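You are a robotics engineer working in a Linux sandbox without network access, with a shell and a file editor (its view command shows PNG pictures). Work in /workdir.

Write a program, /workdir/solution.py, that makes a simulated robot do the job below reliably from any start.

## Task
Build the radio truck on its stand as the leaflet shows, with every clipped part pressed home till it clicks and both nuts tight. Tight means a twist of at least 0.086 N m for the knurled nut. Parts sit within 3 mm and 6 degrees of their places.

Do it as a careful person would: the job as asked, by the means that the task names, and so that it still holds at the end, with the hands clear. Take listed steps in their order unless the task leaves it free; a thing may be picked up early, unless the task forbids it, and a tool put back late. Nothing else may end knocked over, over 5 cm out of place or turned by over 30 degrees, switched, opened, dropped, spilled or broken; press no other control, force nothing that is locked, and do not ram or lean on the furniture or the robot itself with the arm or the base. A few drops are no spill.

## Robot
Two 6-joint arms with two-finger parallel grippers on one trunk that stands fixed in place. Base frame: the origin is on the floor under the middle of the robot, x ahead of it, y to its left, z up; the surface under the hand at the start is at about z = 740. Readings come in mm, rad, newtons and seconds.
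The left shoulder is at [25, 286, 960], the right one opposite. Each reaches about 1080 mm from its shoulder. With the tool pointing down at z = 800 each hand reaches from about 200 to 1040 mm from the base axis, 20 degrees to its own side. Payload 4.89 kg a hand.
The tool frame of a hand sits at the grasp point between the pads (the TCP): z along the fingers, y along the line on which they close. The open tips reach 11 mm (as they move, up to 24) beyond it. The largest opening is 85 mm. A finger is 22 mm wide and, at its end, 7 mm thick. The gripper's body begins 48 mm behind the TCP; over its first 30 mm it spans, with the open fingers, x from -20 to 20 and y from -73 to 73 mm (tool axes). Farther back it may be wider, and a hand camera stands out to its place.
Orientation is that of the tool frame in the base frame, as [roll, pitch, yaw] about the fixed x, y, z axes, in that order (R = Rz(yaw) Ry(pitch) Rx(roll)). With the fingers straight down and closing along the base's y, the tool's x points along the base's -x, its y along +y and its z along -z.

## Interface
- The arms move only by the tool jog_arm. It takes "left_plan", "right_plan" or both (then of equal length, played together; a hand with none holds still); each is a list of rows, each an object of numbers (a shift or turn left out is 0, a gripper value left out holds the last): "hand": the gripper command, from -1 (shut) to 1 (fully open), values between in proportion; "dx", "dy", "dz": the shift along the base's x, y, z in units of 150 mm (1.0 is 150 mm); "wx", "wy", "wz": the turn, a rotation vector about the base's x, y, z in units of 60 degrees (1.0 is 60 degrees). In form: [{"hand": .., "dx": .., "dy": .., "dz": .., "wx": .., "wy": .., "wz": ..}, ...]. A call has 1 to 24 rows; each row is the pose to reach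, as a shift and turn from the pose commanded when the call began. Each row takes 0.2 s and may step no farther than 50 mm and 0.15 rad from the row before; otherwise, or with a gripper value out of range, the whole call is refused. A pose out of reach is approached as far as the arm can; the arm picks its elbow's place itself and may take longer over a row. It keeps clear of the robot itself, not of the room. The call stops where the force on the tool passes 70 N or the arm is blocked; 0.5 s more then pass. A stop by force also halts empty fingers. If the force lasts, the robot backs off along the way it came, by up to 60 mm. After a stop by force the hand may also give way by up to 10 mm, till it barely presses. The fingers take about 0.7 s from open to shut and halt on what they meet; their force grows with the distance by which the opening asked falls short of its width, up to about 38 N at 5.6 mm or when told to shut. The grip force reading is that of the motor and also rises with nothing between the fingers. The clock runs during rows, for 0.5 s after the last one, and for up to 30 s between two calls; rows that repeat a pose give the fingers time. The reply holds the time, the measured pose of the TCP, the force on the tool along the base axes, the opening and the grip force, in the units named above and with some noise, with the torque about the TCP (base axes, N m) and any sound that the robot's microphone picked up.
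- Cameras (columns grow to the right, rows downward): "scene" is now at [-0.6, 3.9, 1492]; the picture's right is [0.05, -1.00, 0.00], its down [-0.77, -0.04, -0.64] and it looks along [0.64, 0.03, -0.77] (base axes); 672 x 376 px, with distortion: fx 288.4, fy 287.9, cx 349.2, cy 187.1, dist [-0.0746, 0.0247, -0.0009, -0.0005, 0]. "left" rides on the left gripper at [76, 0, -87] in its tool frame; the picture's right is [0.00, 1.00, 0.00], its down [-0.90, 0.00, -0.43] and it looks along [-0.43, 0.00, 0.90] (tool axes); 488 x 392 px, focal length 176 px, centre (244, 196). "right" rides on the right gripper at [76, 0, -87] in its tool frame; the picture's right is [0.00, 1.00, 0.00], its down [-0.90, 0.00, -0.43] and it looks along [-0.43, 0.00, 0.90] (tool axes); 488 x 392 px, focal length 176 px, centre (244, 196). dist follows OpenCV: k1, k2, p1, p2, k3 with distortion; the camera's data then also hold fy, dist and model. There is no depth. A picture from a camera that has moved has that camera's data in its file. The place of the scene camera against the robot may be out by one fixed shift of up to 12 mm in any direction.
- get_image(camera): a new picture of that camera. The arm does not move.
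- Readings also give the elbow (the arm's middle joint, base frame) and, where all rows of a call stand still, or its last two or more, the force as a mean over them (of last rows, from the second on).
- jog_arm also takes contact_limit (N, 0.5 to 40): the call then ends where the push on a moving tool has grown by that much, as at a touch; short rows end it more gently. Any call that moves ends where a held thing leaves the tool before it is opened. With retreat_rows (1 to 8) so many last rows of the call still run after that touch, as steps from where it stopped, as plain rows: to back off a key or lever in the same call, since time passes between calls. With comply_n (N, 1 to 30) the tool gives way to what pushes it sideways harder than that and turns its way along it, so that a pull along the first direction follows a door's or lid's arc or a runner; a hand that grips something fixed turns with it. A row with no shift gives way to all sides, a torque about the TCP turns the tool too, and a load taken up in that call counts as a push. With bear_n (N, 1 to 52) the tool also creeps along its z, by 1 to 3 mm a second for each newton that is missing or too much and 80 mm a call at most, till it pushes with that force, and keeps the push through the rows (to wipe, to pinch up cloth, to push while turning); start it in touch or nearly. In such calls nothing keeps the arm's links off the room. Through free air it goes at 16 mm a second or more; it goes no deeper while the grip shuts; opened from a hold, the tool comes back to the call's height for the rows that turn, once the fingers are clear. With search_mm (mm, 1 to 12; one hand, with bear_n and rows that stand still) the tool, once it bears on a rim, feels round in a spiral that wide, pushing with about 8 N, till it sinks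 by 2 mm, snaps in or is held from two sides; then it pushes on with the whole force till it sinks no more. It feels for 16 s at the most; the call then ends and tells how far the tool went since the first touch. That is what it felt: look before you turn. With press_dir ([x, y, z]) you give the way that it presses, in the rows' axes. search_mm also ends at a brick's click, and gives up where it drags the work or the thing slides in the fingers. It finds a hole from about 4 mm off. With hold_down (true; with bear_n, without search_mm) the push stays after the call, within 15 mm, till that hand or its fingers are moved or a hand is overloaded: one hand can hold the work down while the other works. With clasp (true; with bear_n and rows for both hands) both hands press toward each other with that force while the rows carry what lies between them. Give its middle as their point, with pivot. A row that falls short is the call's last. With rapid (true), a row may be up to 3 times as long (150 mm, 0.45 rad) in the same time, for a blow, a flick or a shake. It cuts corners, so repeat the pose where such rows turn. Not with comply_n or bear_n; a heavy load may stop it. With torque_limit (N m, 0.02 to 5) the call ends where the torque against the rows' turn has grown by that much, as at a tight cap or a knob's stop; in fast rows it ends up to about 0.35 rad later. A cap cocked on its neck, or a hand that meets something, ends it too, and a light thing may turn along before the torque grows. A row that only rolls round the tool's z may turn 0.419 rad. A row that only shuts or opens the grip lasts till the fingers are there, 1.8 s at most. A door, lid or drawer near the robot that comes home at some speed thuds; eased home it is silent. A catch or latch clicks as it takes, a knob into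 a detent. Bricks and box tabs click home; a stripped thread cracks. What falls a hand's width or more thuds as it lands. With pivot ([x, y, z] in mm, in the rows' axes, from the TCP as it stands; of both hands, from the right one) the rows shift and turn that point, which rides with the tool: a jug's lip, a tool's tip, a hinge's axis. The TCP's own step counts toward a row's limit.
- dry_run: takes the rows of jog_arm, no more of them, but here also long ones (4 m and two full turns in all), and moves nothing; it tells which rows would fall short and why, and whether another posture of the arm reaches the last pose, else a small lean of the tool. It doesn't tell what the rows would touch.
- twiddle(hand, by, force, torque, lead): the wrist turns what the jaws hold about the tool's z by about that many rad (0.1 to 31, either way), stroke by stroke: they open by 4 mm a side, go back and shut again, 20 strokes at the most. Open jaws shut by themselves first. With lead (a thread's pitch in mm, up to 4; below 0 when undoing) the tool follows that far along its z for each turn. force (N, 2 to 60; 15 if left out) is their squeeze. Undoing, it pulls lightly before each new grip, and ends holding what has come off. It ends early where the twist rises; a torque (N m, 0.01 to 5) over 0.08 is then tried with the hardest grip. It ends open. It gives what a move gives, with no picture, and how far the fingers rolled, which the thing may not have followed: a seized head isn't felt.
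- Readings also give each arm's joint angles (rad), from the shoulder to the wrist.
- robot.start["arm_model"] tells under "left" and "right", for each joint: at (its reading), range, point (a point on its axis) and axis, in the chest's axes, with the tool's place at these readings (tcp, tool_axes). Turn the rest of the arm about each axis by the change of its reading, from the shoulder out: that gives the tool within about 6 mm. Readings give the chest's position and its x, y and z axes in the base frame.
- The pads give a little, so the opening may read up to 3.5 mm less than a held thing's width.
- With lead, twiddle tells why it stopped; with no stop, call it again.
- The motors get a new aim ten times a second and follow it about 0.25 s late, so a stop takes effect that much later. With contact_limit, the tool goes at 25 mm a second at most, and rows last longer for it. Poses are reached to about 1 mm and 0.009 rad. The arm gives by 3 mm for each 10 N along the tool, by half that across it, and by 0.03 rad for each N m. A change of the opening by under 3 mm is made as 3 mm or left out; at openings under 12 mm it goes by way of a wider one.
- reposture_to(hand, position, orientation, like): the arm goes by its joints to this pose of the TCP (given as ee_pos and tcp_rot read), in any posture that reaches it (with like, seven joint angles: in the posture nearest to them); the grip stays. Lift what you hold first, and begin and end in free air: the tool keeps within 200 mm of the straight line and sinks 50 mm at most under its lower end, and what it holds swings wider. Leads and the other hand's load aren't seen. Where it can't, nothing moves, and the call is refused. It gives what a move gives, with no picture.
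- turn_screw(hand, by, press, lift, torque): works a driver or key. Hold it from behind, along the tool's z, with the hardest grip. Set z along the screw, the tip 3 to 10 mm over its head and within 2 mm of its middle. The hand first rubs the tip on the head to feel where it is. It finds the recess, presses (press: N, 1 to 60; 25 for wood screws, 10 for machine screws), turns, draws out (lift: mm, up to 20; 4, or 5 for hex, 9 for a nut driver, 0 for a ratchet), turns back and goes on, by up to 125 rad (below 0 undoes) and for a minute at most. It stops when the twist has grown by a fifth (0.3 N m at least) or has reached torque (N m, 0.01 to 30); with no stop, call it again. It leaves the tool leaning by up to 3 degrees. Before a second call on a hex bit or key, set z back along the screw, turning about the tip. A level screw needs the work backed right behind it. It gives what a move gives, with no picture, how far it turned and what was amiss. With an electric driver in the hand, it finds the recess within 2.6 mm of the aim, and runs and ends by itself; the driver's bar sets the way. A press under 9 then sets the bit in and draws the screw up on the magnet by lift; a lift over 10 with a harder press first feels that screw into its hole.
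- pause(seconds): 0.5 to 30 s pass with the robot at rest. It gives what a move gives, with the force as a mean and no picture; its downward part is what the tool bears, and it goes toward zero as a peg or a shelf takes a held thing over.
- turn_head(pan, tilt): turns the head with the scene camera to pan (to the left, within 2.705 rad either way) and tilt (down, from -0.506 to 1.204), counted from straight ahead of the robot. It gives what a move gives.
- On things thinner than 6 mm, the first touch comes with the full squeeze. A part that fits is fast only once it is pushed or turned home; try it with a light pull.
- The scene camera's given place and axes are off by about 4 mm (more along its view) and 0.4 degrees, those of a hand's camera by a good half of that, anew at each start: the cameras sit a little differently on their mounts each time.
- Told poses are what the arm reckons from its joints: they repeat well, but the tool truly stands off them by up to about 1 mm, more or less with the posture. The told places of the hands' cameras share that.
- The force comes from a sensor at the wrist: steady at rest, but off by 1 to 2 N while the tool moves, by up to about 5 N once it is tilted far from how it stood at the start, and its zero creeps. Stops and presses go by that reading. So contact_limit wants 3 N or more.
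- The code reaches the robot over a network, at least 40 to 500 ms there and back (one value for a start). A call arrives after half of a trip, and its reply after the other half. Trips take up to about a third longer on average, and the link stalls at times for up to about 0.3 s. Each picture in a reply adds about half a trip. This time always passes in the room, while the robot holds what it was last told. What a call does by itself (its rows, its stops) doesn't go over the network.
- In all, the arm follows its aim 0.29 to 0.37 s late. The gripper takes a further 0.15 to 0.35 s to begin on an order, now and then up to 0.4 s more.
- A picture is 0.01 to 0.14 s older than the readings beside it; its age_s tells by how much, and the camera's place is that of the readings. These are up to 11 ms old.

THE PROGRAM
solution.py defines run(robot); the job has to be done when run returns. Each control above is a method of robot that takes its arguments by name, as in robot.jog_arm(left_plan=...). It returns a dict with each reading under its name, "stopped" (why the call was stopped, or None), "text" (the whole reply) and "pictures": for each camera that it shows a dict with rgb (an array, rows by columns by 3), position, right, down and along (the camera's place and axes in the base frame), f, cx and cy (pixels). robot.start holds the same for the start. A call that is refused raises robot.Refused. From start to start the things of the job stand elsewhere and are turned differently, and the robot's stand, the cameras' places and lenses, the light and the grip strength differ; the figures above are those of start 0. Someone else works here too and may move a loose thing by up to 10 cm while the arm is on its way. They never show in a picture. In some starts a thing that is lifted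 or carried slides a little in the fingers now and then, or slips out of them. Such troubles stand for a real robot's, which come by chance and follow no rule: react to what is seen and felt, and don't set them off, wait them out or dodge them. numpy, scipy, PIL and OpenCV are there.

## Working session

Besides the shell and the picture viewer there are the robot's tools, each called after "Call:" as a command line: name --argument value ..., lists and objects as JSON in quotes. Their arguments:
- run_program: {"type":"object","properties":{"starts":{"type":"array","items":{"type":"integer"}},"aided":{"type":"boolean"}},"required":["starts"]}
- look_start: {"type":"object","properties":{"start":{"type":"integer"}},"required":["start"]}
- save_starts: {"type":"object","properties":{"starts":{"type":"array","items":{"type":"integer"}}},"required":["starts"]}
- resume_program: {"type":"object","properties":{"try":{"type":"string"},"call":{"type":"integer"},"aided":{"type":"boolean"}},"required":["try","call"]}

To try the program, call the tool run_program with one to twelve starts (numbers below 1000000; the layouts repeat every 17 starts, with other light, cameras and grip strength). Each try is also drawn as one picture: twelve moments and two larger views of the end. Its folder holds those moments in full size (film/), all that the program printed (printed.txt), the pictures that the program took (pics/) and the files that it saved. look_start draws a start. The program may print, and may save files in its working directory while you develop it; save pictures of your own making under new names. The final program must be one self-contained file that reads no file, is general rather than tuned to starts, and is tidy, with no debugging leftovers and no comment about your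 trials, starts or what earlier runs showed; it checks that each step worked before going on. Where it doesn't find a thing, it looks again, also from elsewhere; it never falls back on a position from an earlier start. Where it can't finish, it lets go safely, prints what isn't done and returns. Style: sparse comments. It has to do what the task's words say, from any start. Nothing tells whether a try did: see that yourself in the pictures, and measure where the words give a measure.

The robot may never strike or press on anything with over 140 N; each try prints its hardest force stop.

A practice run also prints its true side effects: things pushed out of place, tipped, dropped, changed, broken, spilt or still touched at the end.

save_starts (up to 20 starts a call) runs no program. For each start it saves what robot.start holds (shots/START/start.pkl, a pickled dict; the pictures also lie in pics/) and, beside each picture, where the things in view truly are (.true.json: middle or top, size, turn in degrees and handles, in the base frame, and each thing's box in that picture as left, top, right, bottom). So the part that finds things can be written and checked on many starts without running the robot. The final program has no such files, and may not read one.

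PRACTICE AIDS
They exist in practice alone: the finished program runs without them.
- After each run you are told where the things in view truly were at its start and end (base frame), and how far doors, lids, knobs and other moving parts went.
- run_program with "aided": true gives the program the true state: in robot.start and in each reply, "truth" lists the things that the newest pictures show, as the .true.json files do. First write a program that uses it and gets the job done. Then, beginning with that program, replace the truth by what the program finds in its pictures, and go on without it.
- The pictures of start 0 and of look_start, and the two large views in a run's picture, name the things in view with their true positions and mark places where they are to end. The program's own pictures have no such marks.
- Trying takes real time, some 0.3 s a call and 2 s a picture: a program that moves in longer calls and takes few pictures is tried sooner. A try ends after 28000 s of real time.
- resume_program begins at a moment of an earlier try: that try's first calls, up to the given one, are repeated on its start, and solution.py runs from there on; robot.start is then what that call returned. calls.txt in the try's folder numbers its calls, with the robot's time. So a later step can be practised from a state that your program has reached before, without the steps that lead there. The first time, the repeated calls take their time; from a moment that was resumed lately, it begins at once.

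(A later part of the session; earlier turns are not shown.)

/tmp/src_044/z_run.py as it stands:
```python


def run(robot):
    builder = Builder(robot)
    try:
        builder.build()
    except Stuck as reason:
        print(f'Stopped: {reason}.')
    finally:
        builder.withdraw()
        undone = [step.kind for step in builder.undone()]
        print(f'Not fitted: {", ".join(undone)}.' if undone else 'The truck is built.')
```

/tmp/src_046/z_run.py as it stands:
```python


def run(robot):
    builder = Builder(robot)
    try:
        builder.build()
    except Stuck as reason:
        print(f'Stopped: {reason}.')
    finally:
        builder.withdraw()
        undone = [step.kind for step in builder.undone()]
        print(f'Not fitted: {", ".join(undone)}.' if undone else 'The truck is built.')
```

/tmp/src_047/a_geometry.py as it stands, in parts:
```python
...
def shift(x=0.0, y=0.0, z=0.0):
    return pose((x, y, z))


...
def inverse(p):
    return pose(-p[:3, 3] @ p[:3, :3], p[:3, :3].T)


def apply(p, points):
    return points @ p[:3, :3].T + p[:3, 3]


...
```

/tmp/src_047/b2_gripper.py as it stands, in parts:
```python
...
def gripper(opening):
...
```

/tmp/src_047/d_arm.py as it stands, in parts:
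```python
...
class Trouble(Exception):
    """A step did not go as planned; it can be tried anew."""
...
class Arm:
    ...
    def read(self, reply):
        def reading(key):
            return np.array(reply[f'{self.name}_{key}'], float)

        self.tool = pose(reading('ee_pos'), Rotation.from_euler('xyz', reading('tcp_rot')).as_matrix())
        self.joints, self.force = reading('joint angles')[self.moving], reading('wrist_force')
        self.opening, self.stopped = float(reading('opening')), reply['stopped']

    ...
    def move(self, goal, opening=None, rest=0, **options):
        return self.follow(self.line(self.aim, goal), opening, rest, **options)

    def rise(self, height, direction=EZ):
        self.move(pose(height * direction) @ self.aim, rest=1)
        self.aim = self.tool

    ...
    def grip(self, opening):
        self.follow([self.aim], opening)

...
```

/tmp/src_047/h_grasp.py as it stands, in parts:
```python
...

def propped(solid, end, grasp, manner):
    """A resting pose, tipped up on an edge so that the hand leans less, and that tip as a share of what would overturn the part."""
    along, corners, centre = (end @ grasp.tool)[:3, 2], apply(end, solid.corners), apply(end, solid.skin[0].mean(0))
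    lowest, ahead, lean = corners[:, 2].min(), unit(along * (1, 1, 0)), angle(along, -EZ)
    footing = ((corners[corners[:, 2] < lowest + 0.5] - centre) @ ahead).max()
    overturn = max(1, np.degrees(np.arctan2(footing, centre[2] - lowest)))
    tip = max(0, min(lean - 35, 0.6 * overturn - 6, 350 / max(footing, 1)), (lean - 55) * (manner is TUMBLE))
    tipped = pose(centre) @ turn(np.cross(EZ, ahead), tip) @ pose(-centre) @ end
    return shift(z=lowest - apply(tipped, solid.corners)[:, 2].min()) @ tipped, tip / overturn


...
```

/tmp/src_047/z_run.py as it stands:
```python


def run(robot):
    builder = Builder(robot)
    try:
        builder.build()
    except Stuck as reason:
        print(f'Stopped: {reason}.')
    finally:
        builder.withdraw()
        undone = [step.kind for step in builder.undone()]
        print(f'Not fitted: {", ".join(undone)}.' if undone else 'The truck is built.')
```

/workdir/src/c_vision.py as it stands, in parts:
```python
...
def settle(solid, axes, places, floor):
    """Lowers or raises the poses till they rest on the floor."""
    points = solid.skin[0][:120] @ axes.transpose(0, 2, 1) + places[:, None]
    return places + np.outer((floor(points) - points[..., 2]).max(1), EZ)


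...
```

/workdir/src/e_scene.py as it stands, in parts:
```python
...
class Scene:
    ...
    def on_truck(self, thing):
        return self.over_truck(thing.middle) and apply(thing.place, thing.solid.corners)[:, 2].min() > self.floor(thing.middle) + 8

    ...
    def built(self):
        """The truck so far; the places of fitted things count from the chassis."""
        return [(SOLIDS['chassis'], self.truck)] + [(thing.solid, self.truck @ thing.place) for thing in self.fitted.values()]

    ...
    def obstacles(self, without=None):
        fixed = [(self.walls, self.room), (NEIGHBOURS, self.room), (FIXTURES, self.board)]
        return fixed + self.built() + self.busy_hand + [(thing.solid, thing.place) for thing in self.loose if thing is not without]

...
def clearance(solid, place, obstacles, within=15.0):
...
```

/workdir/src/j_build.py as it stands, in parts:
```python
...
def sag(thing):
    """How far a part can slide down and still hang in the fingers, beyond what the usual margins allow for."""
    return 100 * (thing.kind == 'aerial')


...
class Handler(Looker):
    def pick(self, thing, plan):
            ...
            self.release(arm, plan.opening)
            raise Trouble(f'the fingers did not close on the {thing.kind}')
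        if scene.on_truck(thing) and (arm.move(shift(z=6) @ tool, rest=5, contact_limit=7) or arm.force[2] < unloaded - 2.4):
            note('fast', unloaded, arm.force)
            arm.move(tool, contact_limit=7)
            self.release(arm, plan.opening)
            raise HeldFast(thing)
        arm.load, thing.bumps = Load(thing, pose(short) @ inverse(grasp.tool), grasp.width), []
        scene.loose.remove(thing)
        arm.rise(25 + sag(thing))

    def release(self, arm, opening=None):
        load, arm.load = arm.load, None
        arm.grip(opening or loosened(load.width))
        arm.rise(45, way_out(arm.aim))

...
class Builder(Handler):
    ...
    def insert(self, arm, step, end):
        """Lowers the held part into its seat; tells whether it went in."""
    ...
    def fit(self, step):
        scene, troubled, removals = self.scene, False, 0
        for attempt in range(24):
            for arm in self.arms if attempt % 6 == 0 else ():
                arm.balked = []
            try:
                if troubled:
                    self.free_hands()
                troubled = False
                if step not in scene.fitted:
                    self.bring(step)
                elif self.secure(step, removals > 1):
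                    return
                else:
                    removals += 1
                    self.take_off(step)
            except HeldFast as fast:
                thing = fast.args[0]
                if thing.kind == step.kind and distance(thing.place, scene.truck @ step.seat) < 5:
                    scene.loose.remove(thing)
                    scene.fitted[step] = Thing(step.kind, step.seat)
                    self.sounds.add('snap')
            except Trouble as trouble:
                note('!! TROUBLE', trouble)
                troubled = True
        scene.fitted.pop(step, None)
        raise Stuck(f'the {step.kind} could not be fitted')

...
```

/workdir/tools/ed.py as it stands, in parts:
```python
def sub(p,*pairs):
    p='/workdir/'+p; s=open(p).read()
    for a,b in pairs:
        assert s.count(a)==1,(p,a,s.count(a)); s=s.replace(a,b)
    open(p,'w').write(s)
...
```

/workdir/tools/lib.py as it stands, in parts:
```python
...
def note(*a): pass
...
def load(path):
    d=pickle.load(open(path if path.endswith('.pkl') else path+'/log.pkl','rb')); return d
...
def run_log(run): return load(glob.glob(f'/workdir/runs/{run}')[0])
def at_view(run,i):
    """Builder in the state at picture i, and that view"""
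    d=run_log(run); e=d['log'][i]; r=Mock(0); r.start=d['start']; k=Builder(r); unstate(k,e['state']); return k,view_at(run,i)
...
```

```bash
cd /workdir; tools/py - <<'E'
import sys; sys.path.insert(0,'tools')
from ed import *
sub('src/h_grasp.py',("""def propped(solid""","""def sidesteps(thing, tool, width, scene):
    \"\"\"Short moves that draw a gripped part out from under the truck's edge, if it would catch there when lifted.\"\"\"
    def catches(step):
        return any(clearance(thing.solid, shift(z=lift) @ step @ thing.place, scene.built(), 3) < 2.5 for lift in range(4, 70, 4))

    if not scene.on_truck(thing) and catches(np.eye(4)):
        for length, yaw in itertools.product((5, 10, 16, 24), np.radians(np.arange(0, 360, 30))):
            step = shift(length * np.cos(yaw), length * np.sin(yaw), 2)
            if not catches(step) and all(clearance(solid, step @ place, scene.obstacles(thing)) > 0.5
                                         for solid, place in ((thing.solid, thing.place), (gripper(round(width)), tool))):
                yield step


def propped(solid"""))
sub('src/j_build.py',("""        scene.loose.remove(thing)
        arm.rise(25 + sag(thing))""","""        scene.loose.remove(thing)
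        for step in itertools.islice(sidesteps(thing, tool, grasp.width, scene), 1):
            note('SIDESTEP', step[:3, 3])
            arm.move(step @ arm.aim, contact_limit=5)
        arm.rise(25 + sag(thing))"""))
E
cat > /tmp/side.py <<'E'
exec(open('/workdir/tools/lib.py').read())
import re
n=0
for path in sorted(glob.glob('/workdir/runs/047_*')+glob.glob('/workdir/runs/044_*')+glob.glob('/workdir/runs/046_*')):
    run=path.split('/')[-1]; run_log.cache_clear()
    txt=open(path+'/notes.txt').read()
    for m in re.finditer(r'-- (?:mount|lay open) ([a-z ]+) (left|right) \[.*?\] \[.*?\] ([\d.]+) .*\n(?:.*\n){0,3}?\[\d+\] hover (\d+)',txt):
        kind,width,i=m[1],float(m[3]),int(m[4])
        k,v=at_view(run,i); sc=k.scene; tool=v.tool@shift(z=40)
        thing=min((t for t in sc.loose if t.kind==kind),key=lambda t:np.linalg.norm(t.middle-tool[:3,3]))
        t0=time.time(); n+=1
        room=min(clearance(thing.solid,shift(z=l)@thing.place,sc.built()) for l in range(4,70,4))
        if room<5 and not sc.on_truck(thing):
            s=next(sidesteps(thing,tool,width,sc),None)
            print(run,i,kind,apply(inverse(sc.room),thing.middle).round(),round(room,1),s if s is None else (inverse(sc.room)[:3,:3]@s[:3,3]).round(),round(time.time()-t0,1),flush=True)
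print(n)
E
tools/py /tmp/side.py
```

```text
044_start200 57 lamp bar [161.  36. -21.] -0.8 [5. 0. 2.] 0.0
044_start207 81 stopper [136. -41. -20.] 1.8 [-4. -3.  2.] 0.0
044_start208 41 strap [-104.   63.  -21.] 4.3 None 0.0
044_start210 200 bumper [ -9. -67. -19.] 4.2 None 0.0
046_start301 112 stopper [ 95. -42. -21.] 0.8 [-4. -3.  2.] 0.0
047_start217 57 lamp bar [161.  36. -21.] 0.2 [ 4. -3.  2.] 0.0
762
```

```bash
cd /workdir; cat dev/res.py tools/build.py; ls dev; sed -n 1068,1072p runs/047_start222/calls.txt
```

```text
def run(robot):
    k = restore(Proxy(robot), open('/tmp/resume.txt').read().split()[0])
    exec(open('/tmp/resume.txt').read().split('\n', 1)[1])
    go(k)
import sys,glob,re
parts=[open(f).read() for f in sorted(glob.glob('/workdir/src/[a-y]*.py'))]
if len(sys.argv)>1 and sys.argv[1]!='-o': parts+=[open('/workdir/dev/rec.py').read()]+[open(f'/workdir/dev/{n}.py').read() for n in sys.argv[1:]]
else:
    parts.append(open('/workdir/src/z_run.py').read())
    parts=[re.sub(r'(?m)^ *(note|checkpoint)\(.*\n','',p) for p in parts]
out=sys.argv[2] if sys.argv[1:2]==['-o'] else '/workdir/solution.py'
open(out,'w').write(''.join(parts))
compile(''.join(parts),'solution.py','exec')
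drops.py
dry.py
e1.py
e2.py
e3.py
e4.py
full.py
mess.py
nut.py
peek.py
press.py
reach.py
rec.py
res.py
survey.py
wall.py
x.py
1068 2186.7 s jog_arm
1069 2188.4 s jog_arm
1070 2189.5 s jog_arm
1071 2191.5 s jog_arm
1072 2191.6 s dry_run
```

```bash
cd /workdir; cat > /tmp/resume.txt <<'E'
/workdir/runs/047_start222/cp_16.pkl
real_insert = Builder.insert
COUNT = [0]
def fake_insert(self, arm, step, end, real_insert=real_insert, COUNT=COUNT):
    if step.kind == 'aerial':
        COUNT[0] += 1
        if COUNT[0] == 1:
            goal = self.scene.truck @ end @ inverse(arm.load.held)
            arm.settle(shift(z=step.entry + 2) @ goal)
            arm.move(shift(z=6) @ goal, rest=1, contact_limit=4)
            arm.grip(14)
        if COUNT[0] == 2:
            raise Trouble('forced')
    try:
        return real_insert(self, arm, step, end) if COUNT[0] != 1 or step.kind != 'aerial' else arm.grip(0)
    finally:
        pass
def first(self, arm, step, end, fake_insert=fake_insert, COUNT=COUNT):
    if step.kind == 'aerial' and COUNT[0] == 0:
        COUNT[0] = 1
        goal = self.scene.truck @ end @ inverse(arm.load.held)
        arm.settle(shift(z=step.entry + 2) @ goal)
        arm.move(shift(z=6) @ goal, rest=1, contact_limit=4)
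        thing = arm.load.thing
        self.release(arm)
        arm.rise(120)
        arm.lost = thing
        raise Trouble('forced slip')
    return fake_insert(self, arm, step, end)
Builder.insert = first
E
tools/py tools/build.py full res
```

```text
(no output)
```

Call:
resume_program --try "047_start222" --call 1070

```text
start 222: the program ran to its end; ended at 2995 s after 498 calls; force stops 0; side effects: none; picture: runs/048_start222/film.png
truly, at the start (base frame, mm): geared axle middle [725.0, 215.0, 784.0], turned -90.0 degrees; plain axle middle [815.0, 314.0, 778.0], turned 109.0 degrees; battery pack middle [461.0, 206.0, 749.0], turned -16.0 degrees; battery strap middle [735.0, -126.0, 760.0], turned -53.0 degrees; truck body middle [816.0, -341.0, 783.0], turned 136.0 degrees; truck motor middle [531.0, 364.0, 766.0], turned -42.0 degrees; axle keeper middle [469.0, -25.0, 752.0], turned -46.0 degrees; axle keeper middle [597.0, 427.0, 759.0], turned -164.0 degrees; steering servo middle [466.0, 277.0, 746.0], turned -147.0 degrees; receiver middle [545.0, 16.0, 762.0], turned -95.0 degrees; knurled nut middle [458.0, 156.0, 746.0], turned 66.0 degrees; knurled nut middle [672.0, -309.0, 760.0], turned 179.0 degrees; bumper middle [487.0, -257.0, 748.0], turned 3.0 degrees; bumper middle [541.0, -409.0, 762.0], turned 6.0 degrees; post stopper middle [560.0, 107.0, 761.0], turned 151.0 degrees; spoiler middle [641.0, -389.0, 771.0], turned 158.0 degrees
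truly, at the end (base frame, mm): geared axle middle [633.0, 78.0, 794.0], turned -90.0 degrees; plain axle middle [633.0, -95.0, 794.0], turned 90.0 degrees; truck body middle [634.0, -10.0, 831.0], turned -90.0 degrees; bumper middle [633.0, 119.0, 789.0], turned 90.0 degrees; bumper middle [634.0, -139.0, 789.0], turned 90.0 degrees; spoiler middle [634.0, 66.0, 842.0], turned -90.0 degrees; lamp bar middle [634.0, -14.0, 861.0], turned -90.0 degrees; aerial tube middle [661.0, -76.0, 888.0], turned 177.0 degrees
undone []
```

```bash
cd /workdir; grep -v "borne\|dry_run" runs/048_start222/notes.txt | cut -c1-190 | head -70
```

```text
[1070] ======== checkpoint 16 aerial cpu 2
[1080] examine aerial [0, 1, 2] [255.8 17.2 -26.7] [-0. 0. 6.] s0.70 m-0.35 moved 0.5
[1080] -- mount aerial right [-5.6 0. 43.7] [180. -15. 0.] 8.2 6.3
[1085] hover 3 [0. -0.1 -0. -0.1 -0. 0. ] s0.65 l59 [0.1 0. ]
[1088] gripped 8.9 8.2 [0.1 0. 0.6] [-1.2 -0.3 1.8]
[1097] holding [-63.4 -28.7 66.7] [-160. -0.1 -89.7] [0.8 -0.3 7.1]
[1098] held 4 aerial [-0.3 -0. -0.3 -0.1 -0.3 -0. ] s0.54 l56 [-0.1 0. ] first 0.00
[1098] truck [-0.2 1. 0.1 -0. 0. 0.3] s0.46 l559
[1103] !! TROUBLE forced slip
[1125] followed truck [-0.3 -0.7 0.2 0. 0. 0. ] 0.53
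[1200] standing aerial [0.1 0.6]
[1200] SURVEY 5 33 [('aerial', [67, 27, 105]), ('spoiler', [381, 10, -2]), ('lamp bar', [139, -142, -26])]
[1211] examine aerial [34, 35, 36] [67.4 26.5 42.9] [-0.1 -0.3 -11.2] s0.74 m-0.49 moved 0.3
[1211] -- mount aerial right [-7.5 0. 41. ] [180. 22.5 180. ] 8.2 5.8
[1216] hover 37 [-0.2 -0.3 -0.1 -0. 0. -0. ] s0.68 l83 [0.2 0.5]
[1218] settled [-0.8 -0.4 0.9 0. -0.3 -0. ] [-0.4 -0.7 0.3 -0.1 -0.3 -0. ]
[1220] gripped 8.9 8.2 [-0.8 -0. 1.1] [-0.3 0.1 1.2]
[1229] holding [-62.9 -28.3 66.4] [-159.9 -0.1 -89.8] [1.1 -0.8 6.1]
[1230] held 38 aerial [-1.5 0. -0.2 -0.1 1.6 0.1] s0.68 l60 [0.2 0.6] first 0.06
[1230] truck [-0.2 0.3 0. -0. 0. -0.1] s0.46 l1137
[1230] !! TROUBLE forced
[1259] followed truck [0.2 -0. 0. 0. 0.1 0.1] 0.54
[1331] standing aerial [0.1 0.2]
[1331] SURVEY 39 67 [('spoiler', [380, 9, 0]), ('lamp bar', [138, -141, -24]), ('aerial', [248, 153, -24])]
[1342] examine aerial [68, 69, 70] [278.2 98.5 -19.9] [116.9 -84. -178.1] s0.81 m0.77 moved 0.8
[1342] -- lay open aerial right [23.5 0. 23. ] [180. 90. 0.] 8.2 4.6
[1346] hover 71 [-0.8 -0.4 -0.1 -0. 0.1 -0. ] s0.83 l82 [0.8 0. ]
[1349] gripped 0.0 8.2 [-0.4 0. 0.2] [-3.4 -1.2 7. ]
[1351] !! TROUBLE the fingers did not close on the aerial
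[1362] examine aerial [72, 73, 74] [282.2 101.4 -20.7] [113.8 -83.8 -174. ] s0.83 m0.76 moved 3.9
[1362] !! TROUBLE there is no room to take the aerial
[1371] examine aerial [75, 76, 77] [282.5 101.4 -20.4] [157.1 -87.2 142.6] s0.81 m0.77 moved 0.4
[1371] -- lay open aerial right [23.5 0. 23. ] [180. 90. 0.] 8.2 4.2
[1375] hover 78 [-0.6 -0.2 -0.1 -0. 0.1 -0.1] s0.81 l82 [0.8 0. ]
[1377] settled [-1.2 -0.3 0.5 0.2 0.1 0.1] [-1. -0.2 0.9 -0.3 -0.1 -0. ]
[1379] gripped 0.0 8.2 [-1.1 -0. 0.4] [-1.5 -1. 8. ]
[1380] off aim [-0.9 -0.1 4. -0.2 -0.1 -0.1] [-1.2 -1. 1.6]
[1381] !! TROUBLE the fingers did not close on the aerial
[1392] examine aerial [79, 80, 81] [278.8 99.5 -20.6] [108.3 -81.5 -168.6] s0.82 m0.77 moved 3.9
[1392] !! TROUBLE there is no room to take the aerial
[1402] examine aerial [82, 83, 84] [279. 99.6 -20.6] [143.7 -86.8 155.9] s0.82 m0.76 moved 0.2
[1402] -- lay open aerial right [23.5 0. 23. ] [180. 90. 0.] 8.2 4.4
[1406] hover 85 [-0.4 -0.1 -0.1 -0. 0.1 -0.1] s0.82 l82 [0.7 0. ]
[1409] gripped 0.0 8.2 [-0.8 0. -0.6] [-2.5 -0.4 10. ]
[1411] !! TROUBLE the fingers did not close on the aerial
[1422] examine aerial [86, 87, 88] [283.3 101.9 -20.5] [-106.8 -80. 42.9] s0.81 m0.77 moved 8.3
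[1422] !! TROUBLE there is no room to take the aerial
[1433] examine aerial [89, 90, 91] [283.3 102. -20.7] [109.5 -82.1 -172.9] s0.80 m0.75 moved 0.1
[1433] -- lay open aerial right [23.5 0. 23. ] [180. 90. 0.] 8.2 5.0
[1438] hover 92 [-0.6 -0.5 -0.1 -0. 0.1 0.2] s0.80 l82 [0.8 0. ]
[1441] gripped 8.5 8.2 [-0.2 -0. -0. ] [-1.2 -0.8 1.6]
[1446] held 93 aerial [-0. 0. 0.3 0. 0.2 -0.2] s0.76 l70 [0.8 0. ] first 0.00
[1448] put [338.5 114. -22.9] [0. -90. 0.] [0.4 0.5 0.3] [-1.6 -0.7 2.9]
[1460] examine aerial [94, 95, 96] [337. 113.8 -21.6] [94.4 -79.3 -94.3] s0.85 m0.76 moved 1.5
[1460] -- mount aerial right [-23.2 0. 31.3] [180. 52.5 180. ] 8.2 18.9
[1465] hover 97 [0.2 0.6 -0. -0. 0. -0. ] s0.90 l89 [0.8 0. ]
[1468] gripped 8.9 8.2 [0.1 0. 0.6] [-2.2 -1.5 2.9]
[1477] holding [-63. -28.1 66. ] [-159.4 -0. -89.6] [0.5 0.1 6.1]
[1478] held 98 aerial [0.3 -0. 0.5 -0. 0. 0. ] s0.71 l64 [0.8 0.8] first 0.00
[1478] truck [-0.3 -0.2 -0.1 -0. -0. -0.1] s0.49 l1111
[1480] touch [0.2 -0. 7.5] [0.1 -0.3 2.3]
[1481] > jog_arm {'bear_n': 8, 'search_mm': 3}  | the right tool went since the first touch: [1.5, 2.7, -2.5]
[1481] SEARCHED [1.9 2.8 -0.6] [-2.4 -7. 8.6]
[1485] > jog_arm {'bear_n': 20}  | heard: snap
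[1489] ======== checkpoint 17 lamp bar cpu 72
[1503] examine lamp bar [99, 100, 101] [139.4 -140.4 -25.7] [-22.8 2.4 -170.8] s0.71 m0.40 moved 2.1
[1503] -- mount lamp bar right [0. 0. 20.1] [180. 0. 0.] 50 4.7
[1507] hover 102 [-0. -0.5 -0. -0. 0. 0.2] s0.63 l116 [0.4 0. ]
[1510] gripped 50.0 50 [0.8 0. 0.2] [-1. -0.6 1.3]
[1515] held 103 lamp bar [0.2 -0. -0.6 0.5 -1.8 -0.5] s0.53 l146 [0.3 0. ] first 0.00
```

```bash
cd /workdir; tools/py - <<'E'
import sys; sys.path.insert(0,'tools')
from ed import *
sub('src/j_build.py',("""                note('!! TROUBLE', trouble)
""","""                note('!! TROUBLE', trouble)
                print(f'Fitting the {step.kind}: {trouble}.')
"""))
E
tools/py tools/build.py; tools/py tools/lint.py solution.py | grep -v "unused local"; wc solution.py; grep -n "note\|checkpoint\|open(\|truth\|pickle" solution.py | head; sed -n 1,30p solution.py; cat src/z_run.py; grep -n "#" solution.py | grep -v -- "-----" | cut -c1-170; awk 'length>170' solution.py | wc -l
```

```text
undefined solid .top
undefined place .top
unused def run
unused global run
attrs never set: ['seat', 'arm', 'grasp', 'start', 'catch', 'end', 'entry', 'tolist', 'cost']
longest line 198 lines 2101
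  2101  13662 110820 solution.py
1684:        """Tells whether the thing is there, and notes exactly how it and its close neighbours lie."""
1814:    def lay_open(self, thing):
2002:        self.lay_open(thing)
2010:            return self.lay_open(cluttering[0])
2016:        self.lay_open(thing)
"""Builds the radio truck on its stand, part by part, in the order of the leaflet."""
import collections
import contextlib
import dataclasses
import functools
import itertools

import cv2
import numpy as np
from scipy.spatial import ConvexHull
from scipy.spatial.transform import Rotation

cv2.setNumThreads(1)

# ---------------------------------------------------------------- poses (4 x 4, mm)

EX, EY, EZ = np.eye(3)
RANDOM = np.random.default_rng(0)


def unit(v):
    return v / (np.linalg.norm(v, axis=-1, keepdims=True) + 1e-12)


def rotation(vector):
    return Rotation.from_rotvec(vector).as_matrix()


def rotvec(matrix):
    return Rotation.from_matrix(matrix).as_rotvec()


def run(robot):
    builder = Builder(robot)
    try:
        builder.build()
    except Stuck as reason:
        print(f'Stopped: {reason}.')
    finally:
        builder.withdraw()
        undone = [step.kind for step in builder.undone()]
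        print(f'Not fitted: {", ".join(undone)}.' if undone else 'The truck is built.')
421:# A part looks the same after any of its turns; its ups are the directions in it that may point up at rest.
423:# The jaws close along the axis to the width; the fingertips go about so deep past the point. One with a cost is for moving only.
465:# The leaflet's order: the part, its place on the chassis, how far it slides down into its seat, how far above the seat
466:# it may rest before it is pressed, and the force (N) with which a clipped part is pressed while it is still held.
502:# Mean, spread and correlations of log red/green, log green/blue and log brightness, counted from those of the wood.
575:        # In glare, orange pales almost to the tint of the wood.
743:        # From far off, the edges first vote on a shift that they have in common.
774:            # Each view may itself be out of place by a fraction of a millimetre.
803:# What a hand holds, where in the tool's frame, and how wide it is between the pads.
956:# The aerial stands loosely and may lean, so it is given so many mm more room than other things.
1301:# The tool's pose counts from the part.
1304:# How a part is let go: the most that the hand may lean against it at rest, the cost of each degree, and how far (mm) it may fall.
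1848:# A nut runs down so many mm in so many rad; it is turned in strokes (rad) up to a twist (N m) well above what counts as tight.
2012:        # The aerial is best left to the right hand, since the left one is to hold the body down.
3
```

Call:
run_program --starts '[224,225,226,227,228,229,230,231,232,233,234,235]'

```text
start 224: the program ran to its end; ended at 1932 s after 939 calls; force stops 0; side effects: none; picture: runs/049_start224/film.png
truly, at the start (base frame, mm): geared axle middle [510.0, 355.0, 770.0], turned 177.0 degrees; plain axle middle [802.0, 83.0, 784.0], turned -163.0 degrees; battery pack middle [685.0, 332.0, 763.0], turned 166.0 degrees; battery strap middle [548.0, 165.0, 759.0], turned -3.0 degrees; truck body middle [793.0, -315.0, 784.0], turned -90.0 degrees; truck motor middle [502.0, 228.0, 752.0], turned 50.0 degrees; axle keeper middle [804.0, 428.0, 766.0], turned 113.0 degrees; axle keeper middle [798.0, 200.0, 766.0], turned -57.0 degrees; steering servo middle [750.0, 301.0, 760.0], turned 83.0 degrees; receiver middle [535.0, 121.0, 748.0], turned -11.0 degrees; knurled nut middle [924.0, -272.0, 746.0], turned 165.0 degrees; knurled nut middle [621.0, 80.0, 760.0], turned 75.0 degrees; bumper middle [704.0, -218.0, 762.0], turned -32.0 degrees; bumper middle [814.0, -41.0, 762.0], turned 2.0 degrees; post stopper middle [642.0, -145.0, 761.0], turned 78.0 degrees; post stopper middle [573.0, -216.0, 761.0], turned 95.0 degrees
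truly, at the end (base frame, mm): geared axle middle [682.0, 78.0, 794.0], turned -90.0 degrees; plain axle middle [683.0, -95.0, 794.0], turned 90.0 degrees; battery pack middle [683.0, -2.0, 790.0], turned 90.0 degrees; battery strap middle [684.0, -2.0, 806.0], turned -90.0 degrees; truck body middle [683.0, -10.0, 831.0], turned -90.0 degrees; truck motor middle [684.0, 58.0, 794.0], turned -90.0 degrees; axle keeper middle [683.0, -95.0, 809.0], turned 90.0 degrees; axle keeper middle [683.0, 78.0, 809.0], turned -90.0 degrees; steering servo middle [667.0, -65.0, 796.0], turned -90.0 degrees; receiver middle [698.0, -65.0, 789.0], turned -90.0 degrees; knurled nut middle [683.0, 37.0, 809.0], turned 0.0 degrees; bumper middle [683.0, -139.0, 789.0], turned -89.0 degrees; bumper middle [683.0, 119.0, 789.0], turned 90.0 degrees; post stopper middle [683.0, -114.0, 832.0], turned -28.0 degrees; post stopper middle [683.0, 96.0, 832.0], turned 124.0 degrees; spoiler middle [683.0, 66.0, 842.0], turned -90.0 degrees
The truck is built.

start 225: the program ran to its end; ended at 2363 s after 1009 calls; force stops 0; side effects: none; picture: runs/049_start225/film.png
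truly, at the start (base frame, mm): geared axle middle [825.0, 315.0, 784.0], turned -90.0 degrees; plain axle middle [872.0, 442.0, 784.0], turned -128.0 degrees; battery pack middle [588.0, 202.0, 758.0], turned 168.0 degrees; battery strap middle [796.0, 195.0, 760.0], turned -116.0 degrees; truck body middle [844.0, -262.0, 784.0], turned -91.0 degrees; truck motor middle [672.0, 618.0, 752.0], turned -86.0 degrees; axle keeper middle [592.0, 339.0, 752.0], turned -1.0 degrees; axle keeper middle [563.0, 426.0, 752.0], turned 107.0 degrees; steering servo middle [865.0, 159.0, 760.0], turned -45.0 degrees; receiver middle [657.0, 223.0, 762.0], turned -88.0 degrees; knurled nut middle [807.0, 68.0, 760.0], turned 74.0 degrees; knurled nut middle [726.0, -78.0, 760.0], turned 155.0 degrees; bumper middle [656.0, -161.0, 762.0], turned -69.0 degrees; bumper middle [593.0, -18.0, 757.0], turned -38.0 degrees; post stopper middle [548.0, 1.0, 747.0], turned -66.0 degrees; post stopper middle [803.0, 119.0, 761.0], turned -70.0 degrees
truly, at the end (base frame, mm): geared axle middle [733.0, 178.0, 794.0], turned -90.0 degrees; plain axle middle [734.0, 5.0, 794.0], turned 90.0 degrees; truck body middle [733.0, 90.0, 831.0], turned -90.0 degrees; bumper middle [733.0, -39.0, 789.0], turned 91.0 degrees; bumper middle [733.0, 219.0, 789.0], turned 90.0 degrees; post stopper middle [733.0, -14.0, 832.0], turned -104.0 degrees; spoiler middle [733.0, 166.0, 842.0], turned -90.0 degrees; lamp bar middle [733.0, 86.0, 861.0], turned -90.0 degrees; aerial tube middle [760.0, 24.0, 888.0], turned 107.0 degrees
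The truck is built.

start 226: the program ran to its end; ended at 2223 s after 1058 calls; force stops 0; side effects: none; picture: runs/049_start226/film.png
truly, at the start (base frame, mm): geared axle middle [566.0, 264.0, 778.0], turned -86.0 degrees; plain axle middle [844.0, 534.0, 778.0], turned -1.0 degrees; battery pack middle [636.0, 511.0, 763.0], turned -175.0 degrees; battery strap middle [843.0, 246.0, 760.0], turned 97.0 degrees; truck body middle [872.0, -266.0, 784.0], turned -118.0 degrees; truck motor middle [788.0, 355.0, 766.0], turned 99.0 degrees; axle keeper middle [592.0, 359.0, 759.0], turned -68.0 degrees; axle keeper middle [749.0, 562.0, 752.0], turned -97.0 degrees; steering servo middle [614.0, 457.0, 760.0], turned 167.0 degrees; receiver middle [795.0, 254.0, 762.0], turned 14.0 degrees; knurled nut middle [538.0, 37.0, 746.0], turned 131.0 degrees; knurled nut middle [674.0, 155.0, 760.0], turned -128.0 degrees; bumper middle [636.0, 88.0, 762.0], turned -148.0 degrees; bumper middle [612.0, -297.0, 762.0], turned -13.0 degrees; spoiler middle [575.0, -95.0, 758.0], turned 73.0 degrees; lamp bar middle [738.0, -108.0, 760.0], turned -74.0 degrees
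truly, at the end (base frame, mm): geared axle middle [734.0, 179.0, 794.0], turned -90.0 degrees; plain axle middle [733.0, 5.0, 794.0], turned -90.0 degrees; battery pack middle [733.0, 99.0, 790.0], turned 90.0 degrees; battery strap middle [734.0, 98.0, 806.0], turned 90.0 degrees; truck body middle [734.0, 91.0, 831.0], turned -90.0 degrees; axle keeper middle [734.0, 178.0, 809.0], turned -90.0 degrees; steering servo middle [717.0, 35.0, 796.0], turned -90.0 degrees; receiver middle [748.0, 35.0, 789.0], turned -90.0 degrees; knurled nut middle [733.0, 137.0, 809.0], turned 135.0 degrees; bumper middle [733.0, -39.0, 789.0], turned -90.0 degrees; bumper middle [734.0, 219.0, 789.0], turned -91.0 degrees; spoiler middle [734.0, 167.0, 842.0], turned -90.0 degrees; lamp bar middle [734.0, 87.0, 861.0], turned -91.0 degrees; aerial tube middle [760.0, 25.0, 888.0], turned -70.0 degrees
Fitting the motor: the motor has slipped in the fingers.
The truck is built.

start 227: the program ran to its end; ended at 1332 s after 871 calls; force stops 0; side effects: none; picture: runs/049_start227/film.png
truly, at the start (base frame, mm): geared axle middle [417.0, 251.0, 778.0], turned -79.0 degrees; plain axle middle [702.0, 437.0, 784.0], turned -101.0 degrees; battery pack middle [696.0, 525.0, 763.0], turned -25.0 degrees; battery strap middle [669.0, -28.0, 760.0], turned -101.0 degrees; truck body middle [696.0, -243.0, 784.0], turned 88.0 degrees; truck motor middle [502.0, 566.0, 752.0], turned 63.0 degrees; axle keeper middle [566.0, 441.0, 765.0], turned -176.0 degrees; axle keeper middle [427.0, 109.0, 752.0], turned 165.0 degrees; steering servo middle [652.0, 212.0, 760.0], turned 129.0 degrees; receiver middle [483.0, 378.0, 762.0], turned -105.0 degrees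; knurled nut middle [717.0, 187.0, 760.0], turned -60.0 degrees; knurled nut middle [702.0, 144.0, 760.0], turned -100.0 degrees; bumper middle [516.0, 99.0, 762.0], turned -83.0 degrees; bumper middle [432.0, -121.0, 756.0], turned 67.0 degrees; post stopper middle [638.0, 161.0, 761.0], turned 148.0 degrees; post stopper middle [766.0, -169.0, 747.0], turned -158.0 degrees
truly, at the end (base frame, mm): geared axle middle [417.0, 251.0, 778.0], turned -79.0 degrees; plain axle middle [702.0, 437.0, 784.0], turned -100.0 degrees; battery pack middle [696.0, 525.0, 763.0], turned -24.0 degrees; battery strap middle [669.0, -28.0, 760.0], turned -101.0 degrees; truck body middle [696.0, -243.0, 784.0], turned 88.0 degrees; truck motor middle [983.0, 638.0, 752.0], turned -6.0 degrees; axle keeper middle [566.0, 441.0, 765.0], turned -176.0 degrees; axle keeper middle [427.0, 109.0, 752.0], turned 165.0 degrees; steering servo middle [652.0, 212.0, 760.0], turned 129.0 degrees; receiver middle [483.0, 378.0, 762.0], turned -105.0 degrees; knurled nut middle [717.0, 187.0, 760.0], turned -60.0 degrees; knurled nut middle [702.0, 144.0, 760.0], turned -100.0 degrees; bumper middle [516.0, 99.0, 762.0], turned -83.0 degrees; bumper middle [432.0, -121.0, 756.0], turned 67.0 degrees; post stopper middle [638.0, 161.0, 761.0], turned 148.0 degrees; post stopper middle [766.0, -169.0, 747.0], turned -158.0 degrees
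Fitting the motor: the motor has slipped in the fingers.
Stopped: the motor is not to be found.
Not fitted: motor, geared axle, plain axle, keeper, keeper, receiver, servo, battery, strap, nut, nut, bumper, bumper, body, stopper, stopper, aerial, lamp bar, spoiler.

start 228: the program ran to its end; ended at 2115 s after 968 calls; force stops 0; side effects: none; picture: runs/049_start228/film.png
truly, at the start (base frame, mm): geared axle middle [675.0, 215.0, 784.0], turned -90.0 degrees; plain axle middle [403.0, 310.0, 777.0], turned 117.0 degrees; battery pack middle [498.0, 462.0, 757.0], turned -107.0 degrees; battery strap middle [499.0, 40.0, 760.0], turned 37.0 degrees; truck body middle [784.0, -348.0, 782.0], turned 170.0 degrees; truck motor middle [633.0, 437.0, 766.0], turned -96.0 degrees; axle keeper middle [408.0, 4.0, 752.0], turned 40.0 degrees; axle keeper middle [610.0, 298.0, 766.0], turned 100.0 degrees; steering servo middle [422.0, 151.0, 746.0], turned -109.0 degrees; receiver middle [778.0, 299.0, 748.0], turned 114.0 degrees; knurled nut middle [475.0, 146.0, 760.0], turned 77.0 degrees; knurled nut middle [720.0, 82.0, 760.0], turned 32.0 degrees; bumper middle [413.0, -79.0, 748.0], turned 170.0 degrees; bumper middle [651.0, -133.0, 762.0], turned 176.0 degrees; post stopper middle [750.0, -176.0, 761.0], turned -147.0 degrees; post stopper middle [590.0, -447.0, 761.0], turned -176.0 degrees
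truly, at the end (base frame, mm): geared axle middle [583.0, 79.0, 794.0], turned -91.0 degrees; plain axle middle [582.0, -94.0, 794.0], turned 90.0 degrees; battery pack middle [583.0, -1.0, 790.0], turned 90.0 degrees; battery strap middle [583.0, -1.0, 806.0], turned -90.0 degrees; truck body middle [583.0, -9.0, 831.0], turned -90.0 degrees; truck motor middle [584.0, 58.0, 794.0], turned -90.0 degrees; axle keeper middle [583.0, -95.0, 809.0], turned -90.0 degrees; axle keeper middle [583.0, 78.0, 809.0], turned 90.0 degrees; steering servo middle [567.0, -65.0, 796.0], turned -90.0 degrees; receiver middle [598.0, -65.0, 789.0], turned -91.0 degrees; knurled nut middle [583.0, 37.0, 809.0], turned -15.0 degrees; knurled nut middle [583.0, -41.0, 809.0], turned -78.0 degrees; bumper middle [584.0, 119.0, 789.0], turned -90.0 degrees; bumper middle [583.0, -139.0, 789.0], turned -90.0 degrees; post stopper middle [583.0, -114.0, 832.0], turned -124.0 degrees; post stopper middle [583.0, 96.0, 832.0], turned -124.0 degrees
The truck is built.

start 229: the program ran to its end; ended at 1945 s after 952 calls; force stops 0; side effects: none; picture: runs/049_start229/film.png
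truly, at the start (base frame, mm): geared axle middle [533.0, 550.0, 770.0], turned -69.0 degrees; plain axle middle [725.0, 300.0, 784.0], turned -90.0 degrees; battery pack middle [586.0, 159.0, 763.0], turned 165.0 degrees; battery strap middle [719.0, 104.0, 760.0], turned -13.0 degrees; truck body middle [783.0, -406.0, 784.0], turned 135.0 degrees; truck motor middle [761.0, 403.0, 766.0], turned 77.0 degrees; axle keeper middle [489.0, 172.0, 759.0], turned -76.0 degrees; axle keeper middle [832.0, 310.0, 750.0], turned 4.0 degrees; steering servo middle [487.0, 67.0, 751.0], turned -7.0 degrees; receiver middle [459.0, 284.0, 748.0], turned 12.0 degrees; knurled nut middle [729.0, 6.0, 760.0], turned -70.0 degrees; knurled nut middle [461.0, -133.0, 746.0], turned 141.0 degrees; bumper middle [557.0, -36.0, 762.0], turned 153.0 degrees; bumper middle [730.0, -179.0, 762.0], turned -6.0 degrees; post stopper middle [683.0, -211.0, 761.0], turned 149.0 degrees; post stopper middle [795.0, 138.0, 761.0], turned 96.0 degrees
truly, at the end (base frame, mm): geared axle middle [633.0, 78.0, 794.0], turned 90.0 degrees; plain axle middle [634.0, -94.0, 794.0], turned 90.0 degrees; truck body middle [634.0, -9.0, 831.0], turned -90.0 degrees; bumper middle [633.0, -138.0, 789.0], turned 90.0 degrees; bumper middle [633.0, 120.0, 789.0], turned 90.0 degrees; post stopper middle [633.0, -113.0, 832.0], turned 170.0 degrees; post stopper middle [633.0, 97.0, 832.0], turned 74.0 degrees; spoiler middle [634.0, 67.0, 842.0], turned -90.0 degrees; lamp bar middle [634.0, -13.0, 861.0], turned -90.0 degrees; aerial tube middle [661.0, -75.0, 888.0], turned -60.0 degrees
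The truck is built.

start 230: the program ran to its end; ended at 2304 s after 1081 calls; force stops 0; side effects: none; picture: runs/049_start230/film.png
truly, at the start (base frame, mm): geared axle middle [775.0, 265.0, 784.0], turned -90.0 degrees; plain axle middle [550.0, 223.0, 778.0], turned 119.0 degrees; battery pack middle [798.0, 461.0, 763.0], turned 74.0 degrees; battery strap middle [802.0, 49.0, 760.0], turned 58.0 degrees; truck body middle [793.0, -265.0, 784.0], turned -90.0 degrees; truck motor middle [518.0, 328.0, 752.0], turned 65.0 degrees; axle keeper middle [593.0, 26.0, 766.0], turned -73.0 degrees; axle keeper middle [510.0, 392.0, 752.0], turned -76.0 degrees; steering servo middle [801.0, 399.0, 760.0], turned -121.0 degrees; receiver middle [699.0, 516.0, 748.0], turned -79.0 degrees; knurled nut middle [658.0, -139.0, 760.0], turned 120.0 degrees; knurled nut middle [852.0, -262.0, 760.0], turned 95.0 degrees; bumper middle [609.0, 105.0, 762.0], turned -175.0 degrees; bumper middle [537.0, -182.0, 756.0], turned 55.0 degrees; post stopper middle [563.0, -66.0, 761.0], turned 98.0 degrees; post stopper middle [518.0, 60.0, 747.0], turned -7.0 degrees
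truly, at the end (base frame, mm): geared axle middle [683.0, 128.0, 794.0], turned -89.0 degrees; plain axle middle [684.0, -45.0, 794.0], turned 91.0 degrees; truck body middle [684.0, 40.0, 831.0], turned -90.0 degrees; bumper middle [683.0, 169.0, 789.0], turned -90.0 degrees; bumper middle [684.0, -89.0, 789.0], turned 91.0 degrees; post stopper middle [683.0, 146.0, 832.0], turned 108.0 degrees; post stopper middle [684.0, -64.0, 832.0], turned -10.0 degrees; spoiler middle [683.0, 116.0, 842.0], turned -90.0 degrees; lamp bar middle [684.0, 36.0, 861.0], turned -90.0 degrees; aerial tube middle [711.0, -26.0, 888.0], turned 160.0 degrees
Fitting the aerial: the right arm has no clear way.
The truck is built.

start 231: the program ran to its end; ended at 2042 s after 964 calls; force stops 0; side effects: none; picture: runs/049_start231/film.png
truly, at the start (base frame, mm): geared axle middle [675.0, 315.0, 784.0], turned -90.0 degrees; plain axle middle [418.0, 406.0, 770.0], turned 170.0 degrees; battery pack middle [558.0, 475.0, 763.0], turned 111.0 degrees; battery strap middle [661.0, 155.0, 760.0], turned -88.0 degrees; truck body middle [753.0, -172.0, 784.0], turned 179.0 degrees; truck motor middle [678.0, 569.0, 761.0], turned 165.0 degrees; axle keeper middle [469.0, 298.0, 759.0], turned 89.0 degrees; axle keeper middle [646.0, 409.0, 766.0], turned -50.0 degrees; steering servo middle [565.0, 535.0, 760.0], turned -20.0 degrees; receiver middle [776.0, 337.0, 748.0], turned 0.0 degrees; knurled nut middle [663.0, -96.0, 760.0], turned 127.0 degrees; knurled nut middle [543.0, -77.0, 760.0], turned -111.0 degrees; bumper middle [553.0, -148.0, 762.0], turned -118.0 degrees; bumper middle [435.0, -249.0, 748.0], turned 30.0 degrees; post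 stopper middle [722.0, 139.0, 761.0], turned 133.0 degrees; post stopper middle [467.0, 161.0, 761.0], turned 78.0 degrees
truly, at the end (base frame, mm): geared axle middle [582.0, 178.0, 794.0], turned -90.0 degrees; plain axle middle [583.0, 5.0, 794.0], turned 90.0 degrees; truck body middle [582.0, 90.0, 831.0], turned -90.0 degrees; bumper middle [583.0, 219.0, 789.0], turned 90.0 degrees; bumper middle [583.0, -39.0, 789.0], turned -90.0 degrees; post stopper middle [583.0, -14.0, 832.0], turned 113.0 degrees; spoiler middle [582.0, 166.0, 842.0], turned -90.0 degrees; lamp bar middle [582.0, 86.0, 861.0], turned -89.0 degrees; aerial tube middle [609.0, 24.0, 888.0], turned 10.0 degrees
The truck is built.

start 232: the program ran to its end; ended at 2100 s after 974 calls; force stops 0; side effects: none; picture: runs/049_start232/film.png
truly, at the start (base frame, mm): geared axle middle [675.0, 215.0, 784.0], turned -90.0 degrees; plain axle middle [541.0, 468.0, 778.0], turned 141.0 degrees; battery pack middle [689.0, 382.0, 763.0], turned -84.0 degrees; battery strap middle [688.0, 113.0, 760.0], turned -170.0 degrees; truck body middle [776.0, -345.0, 782.0], turned 47.0 degrees; truck motor middle [780.0, 282.0, 752.0], turned -104.0 degrees; axle keeper middle [428.0, 115.0, 759.0], turned -76.0 degrees; axle keeper middle [399.0, 182.0, 752.0], turned 116.0 degrees; steering servo middle [655.0, 470.0, 746.0], turned -146.0 degrees; receiver middle [483.0, 345.0, 762.0], turned -100.0 degrees; knurled nut middle [348.0, -27.0, 746.0], turned -177.0 degrees; knurled nut middle [478.0, 175.0, 760.0], turned 83.0 degrees; bumper middle [415.0, -104.0, 748.0], turned -109.0 degrees; bumper middle [434.0, -362.0, 748.0], turned 28.0 degrees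; post stopper middle [417.0, -152.0, 747.0], turned 38.0 degrees; post stopper middle [468.0, -301.0, 761.0], turned 49.0 degrees
truly, at the end (base frame, mm): geared axle middle [581.0, 78.0, 794.0], turned -89.0 degrees; plain axle middle [584.0, -95.0, 794.0], turned 91.0 degrees; battery pack middle [583.0, -2.0, 790.0], turned 90.0 degrees; battery strap middle [583.0, -1.0, 806.0], turned 90.0 degrees; truck body middle [583.0, -10.0, 831.0], turned -90.0 degrees; truck motor middle [583.0, 58.0, 794.0], turned -90.0 degrees; axle keeper middle [584.0, -95.0, 809.0], turned -90.0 degrees; axle keeper middle [582.0, 78.0, 809.0], turned 90.0 degrees; steering servo middle [567.0, -65.0, 796.0], turned -90.0 degrees; receiver middle [598.0, -65.0, 789.0], turned 91.0 degrees; knurled nut middle [583.0, 37.0, 809.0], turned -161.0 degrees; knurled nut middle [583.0, -41.0, 809.0], turned -22.0 degrees; bumper middle [582.0, 119.0, 789.0], turned 91.0 degrees; bumper middle [584.0, -139.0, 789.0], turned -90.0 degrees; post stopper middle [582.0, 96.0, 832.0], turned 44.0 degrees; post stopper middle [584.0, -114.0, 832.0], turned 82.0 degrees
The truck is built.

start 233: the program ran to its end; ended at 2079 s after 996 calls; force stops 0; side effects: none; picture: runs/049_start233/film.png
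truly, at the start (base frame, mm): geared axle middle [757.0, 412.0, 784.0], turned -6.0 degrees; plain axle middle [789.0, 196.0, 784.0], turned 175.0 degrees; battery pack middle [764.0, 527.0, 763.0], turned -77.0 degrees; battery strap middle [560.0, 73.0, 760.0], turned -107.0 degrees; truck body middle [793.0, -215.0, 784.0], turned -90.0 degrees; truck motor middle [501.0, 234.0, 752.0], turned -32.0 degrees; axle keeper middle [498.0, 52.0, 752.0], turned 168.0 degrees; axle keeper middle [582.0, 520.0, 766.0], turned -67.0 degrees; steering servo middle [711.0, 553.0, 751.0], turned -178.0 degrees; receiver middle [542.0, 169.0, 748.0], turned -99.0 degrees; knurled nut middle [636.0, 172.0, 760.0], turned 160.0 degrees; knurled nut middle [611.0, -5.0, 760.0], turned -12.0 degrees; bumper middle [666.0, -236.0, 762.0], turned 140.0 degrees; bumper middle [799.0, 53.0, 762.0], turned 33.0 degrees; post stopper middle [632.0, -45.0, 761.0], turned -128.0 degrees; post stopper middle [673.0, -160.0, 761.0], turned 144.0 degrees
truly, at the end (base frame, mm): geared axle middle [682.0, 179.0, 794.0], turned -90.0 degrees; plain axle middle [684.0, 6.0, 794.0], turned 90.0 degrees; battery pack middle [683.0, 99.0, 790.0], turned 90.0 degrees; battery strap middle [683.0, 98.0, 806.0], turned -90.0 degrees; truck body middle [684.0, 90.0, 831.0], turned -90.0 degrees; truck motor middle [684.0, 158.0, 794.0], turned -90.0 degrees; axle keeper middle [683.0, 178.0, 809.0], turned -90.0 degrees; axle keeper middle [683.0, 5.0, 809.0], turned 90.0 degrees; steering servo middle [667.0, 35.0, 796.0], turned -90.0 degrees; receiver middle [698.0, 35.0, 789.0], turned 91.0 degrees; knurled nut middle [683.0, 137.0, 809.0], turned 13.0 degrees; bumper middle [683.0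, 219.0, 789.0], turned 90.0 degrees; bumper middle [684.0, -39.0, 789.0], turned 90.0 degrees; post stopper middle [684.0, -14.0, 832.0], turned -152.0 degrees; spoiler middle [684.0, 166.0, 842.0], turned -90.0 degrees; lamp bar middle [684.0, 86.0, 861.0], turned -91.0 degrees
The truck is built.

start 234: the program ran to its end; ended at 2262 s after 985 calls; force stops 0; side effects: none; picture: runs/049_start234/film.png
truly, at the start (base frame, mm): geared axle middle [825.0, 315.0, 784.0], turned -90.0 degrees; plain axle middle [825.0, 400.0, 784.0], turned -90.0 degrees; battery pack middle [553.0, 410.0, 749.0], turned 27.0 degrees; battery strap middle [807.0, 210.0, 760.0], turned 121.0 degrees; truck body middle [922.0, -247.0, 783.0], turned 38.0 degrees; truck motor middle [752.0, 510.0, 766.0], turned -34.0 degrees; axle keeper middle [842.0, 487.0, 766.0], turned 133.0 degrees; axle keeper middle [615.0, 298.0, 766.0], turned 15.0 degrees; steering servo middle [677.0, 485.0, 760.0], turned -19.0 degrees; receiver middle [655.0, 555.0, 748.0], turned -70.0 degrees; knurled nut middle [696.0, 319.0, 760.0], turned 110.0 degrees; knurled nut middle [518.0, 97.0, 746.0], turned 136.0 degrees; bumper middle [553.0, -103.0, 748.0], turned -32.0 degrees; bumper middle [590.0, 116.0, 756.0], turned 136.0 degrees; post stopper middle [653.0, 232.0, 761.0], turned -129.0 degrees; post stopper middle [666.0, 122.0, 761.0], turned -59.0 degrees
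truly, at the end (base frame, mm): geared axle middle [733.0, 178.0, 794.0], turned -90.0 degrees; plain axle middle [733.0, 5.0, 794.0], turned 90.0 degrees; truck body middle [734.0, 90.0, 831.0], turned -90.0 degrees; bumper middle [733.0, -39.0, 789.0], turned 90.0 degrees; bumper middle [733.0, 219.0, 789.0], turned -90.0 degrees; post stopper middle [733.0, 196.0, 832.0], turned -154.0 degrees; spoiler middle [734.0, 166.0, 842.0], turned -90.0 degrees; lamp bar middle [734.0, 86.0, 861.0], turned -90.0 degrees; aerial tube middle [761.0, 24.0, 888.0], turned -113.0 degrees
The truck is built.

start 235: the program ran to its end; ended at 2143 s after 1014 calls; force stops 0; side effects: none; picture: runs/049_start235/film.png
truly, at the start (base frame, mm): geared axle middle [725.0, 265.0, 784.0], turned -90.0 degrees; plain axle middle [771.0, 393.0, 784.0], turned 41.0 degrees; battery pack middle [482.0, 448.0, 749.0], turned 88.0 degrees; battery strap middle [567.0, -61.0, 760.0], turned 91.0 degrees; truck body middle [743.0, -265.0, 784.0], turned -90.0 degrees; truck motor middle [633.0, 414.0, 766.0], turned 167.0 degrees; axle keeper middle [444.0, 219.0, 750.0], turned 141.0 degrees; axle keeper middle [754.0, 189.0, 766.0], turned 91.0 degrees; steering servo middle [493.0, 302.0, 751.0], turned 108.0 degrees; receiver middle [475.0, 109.0, 748.0], turned 27.0 degrees; knurled nut middle [695.0, 212.0, 760.0], turned 156.0 degrees; knurled nut middle [767.0, 127.0, 760.0], turned -130.0 degrees; bumper middle [480.0, 33.0, 755.0], turned -50.0 degrees; bumper middle [710.0, -14.0, 762.0], turned -129.0 degrees; post stopper middle [498.0, -99.0, 747.0], turned 93.0 degrees; post stopper middle [788.0, -2.0, 761.0], turned -32.0 degrees
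truly, at the end (base frame, mm): geared axle middle [633.0, 128.0, 794.0], turned -89.0 degrees; plain axle middle [633.0, -45.0, 794.0], turned -90.0 degrees; battery pack middle [634.0, 48.0, 790.0], turned 90.0 degrees; battery strap middle [634.0, 48.0, 806.0], turned 90.0 degrees; truck body middle [634.0, 40.0, 831.0], turned -90.0 degrees; axle keeper middle [633.0, -45.0, 809.0], turned 90.0 degrees; steering servo middle [617.0, -15.0, 796.0], turned -90.0 degrees; receiver middle [648.0, -15.0, 789.0], turned -90.0 degrees; knurled nut middle [633.0, 9.0, 809.0], turned 37.0 degrees; bumper middle [633.0, -89.0, 789.0], turned -90.0 degrees; bumper middle [633.0, 169.0, 789.0], turned 90.0 degrees; post stopper middle [633.0, -64.0, 832.0], turned -27.0 degrees; post stopper middle [633.0, 146.0, 832.0], turned -18.0 degrees; spoiler middle [634.0, 116.0, 842.0], turned -90.0 degrees; lamp bar middle [634.0, 36.0, 861.0], turned -91.0 degrees; aerial tube middle [661.0, -26.0, 888.0], turned -75.0 degrees
The truck is built.
```

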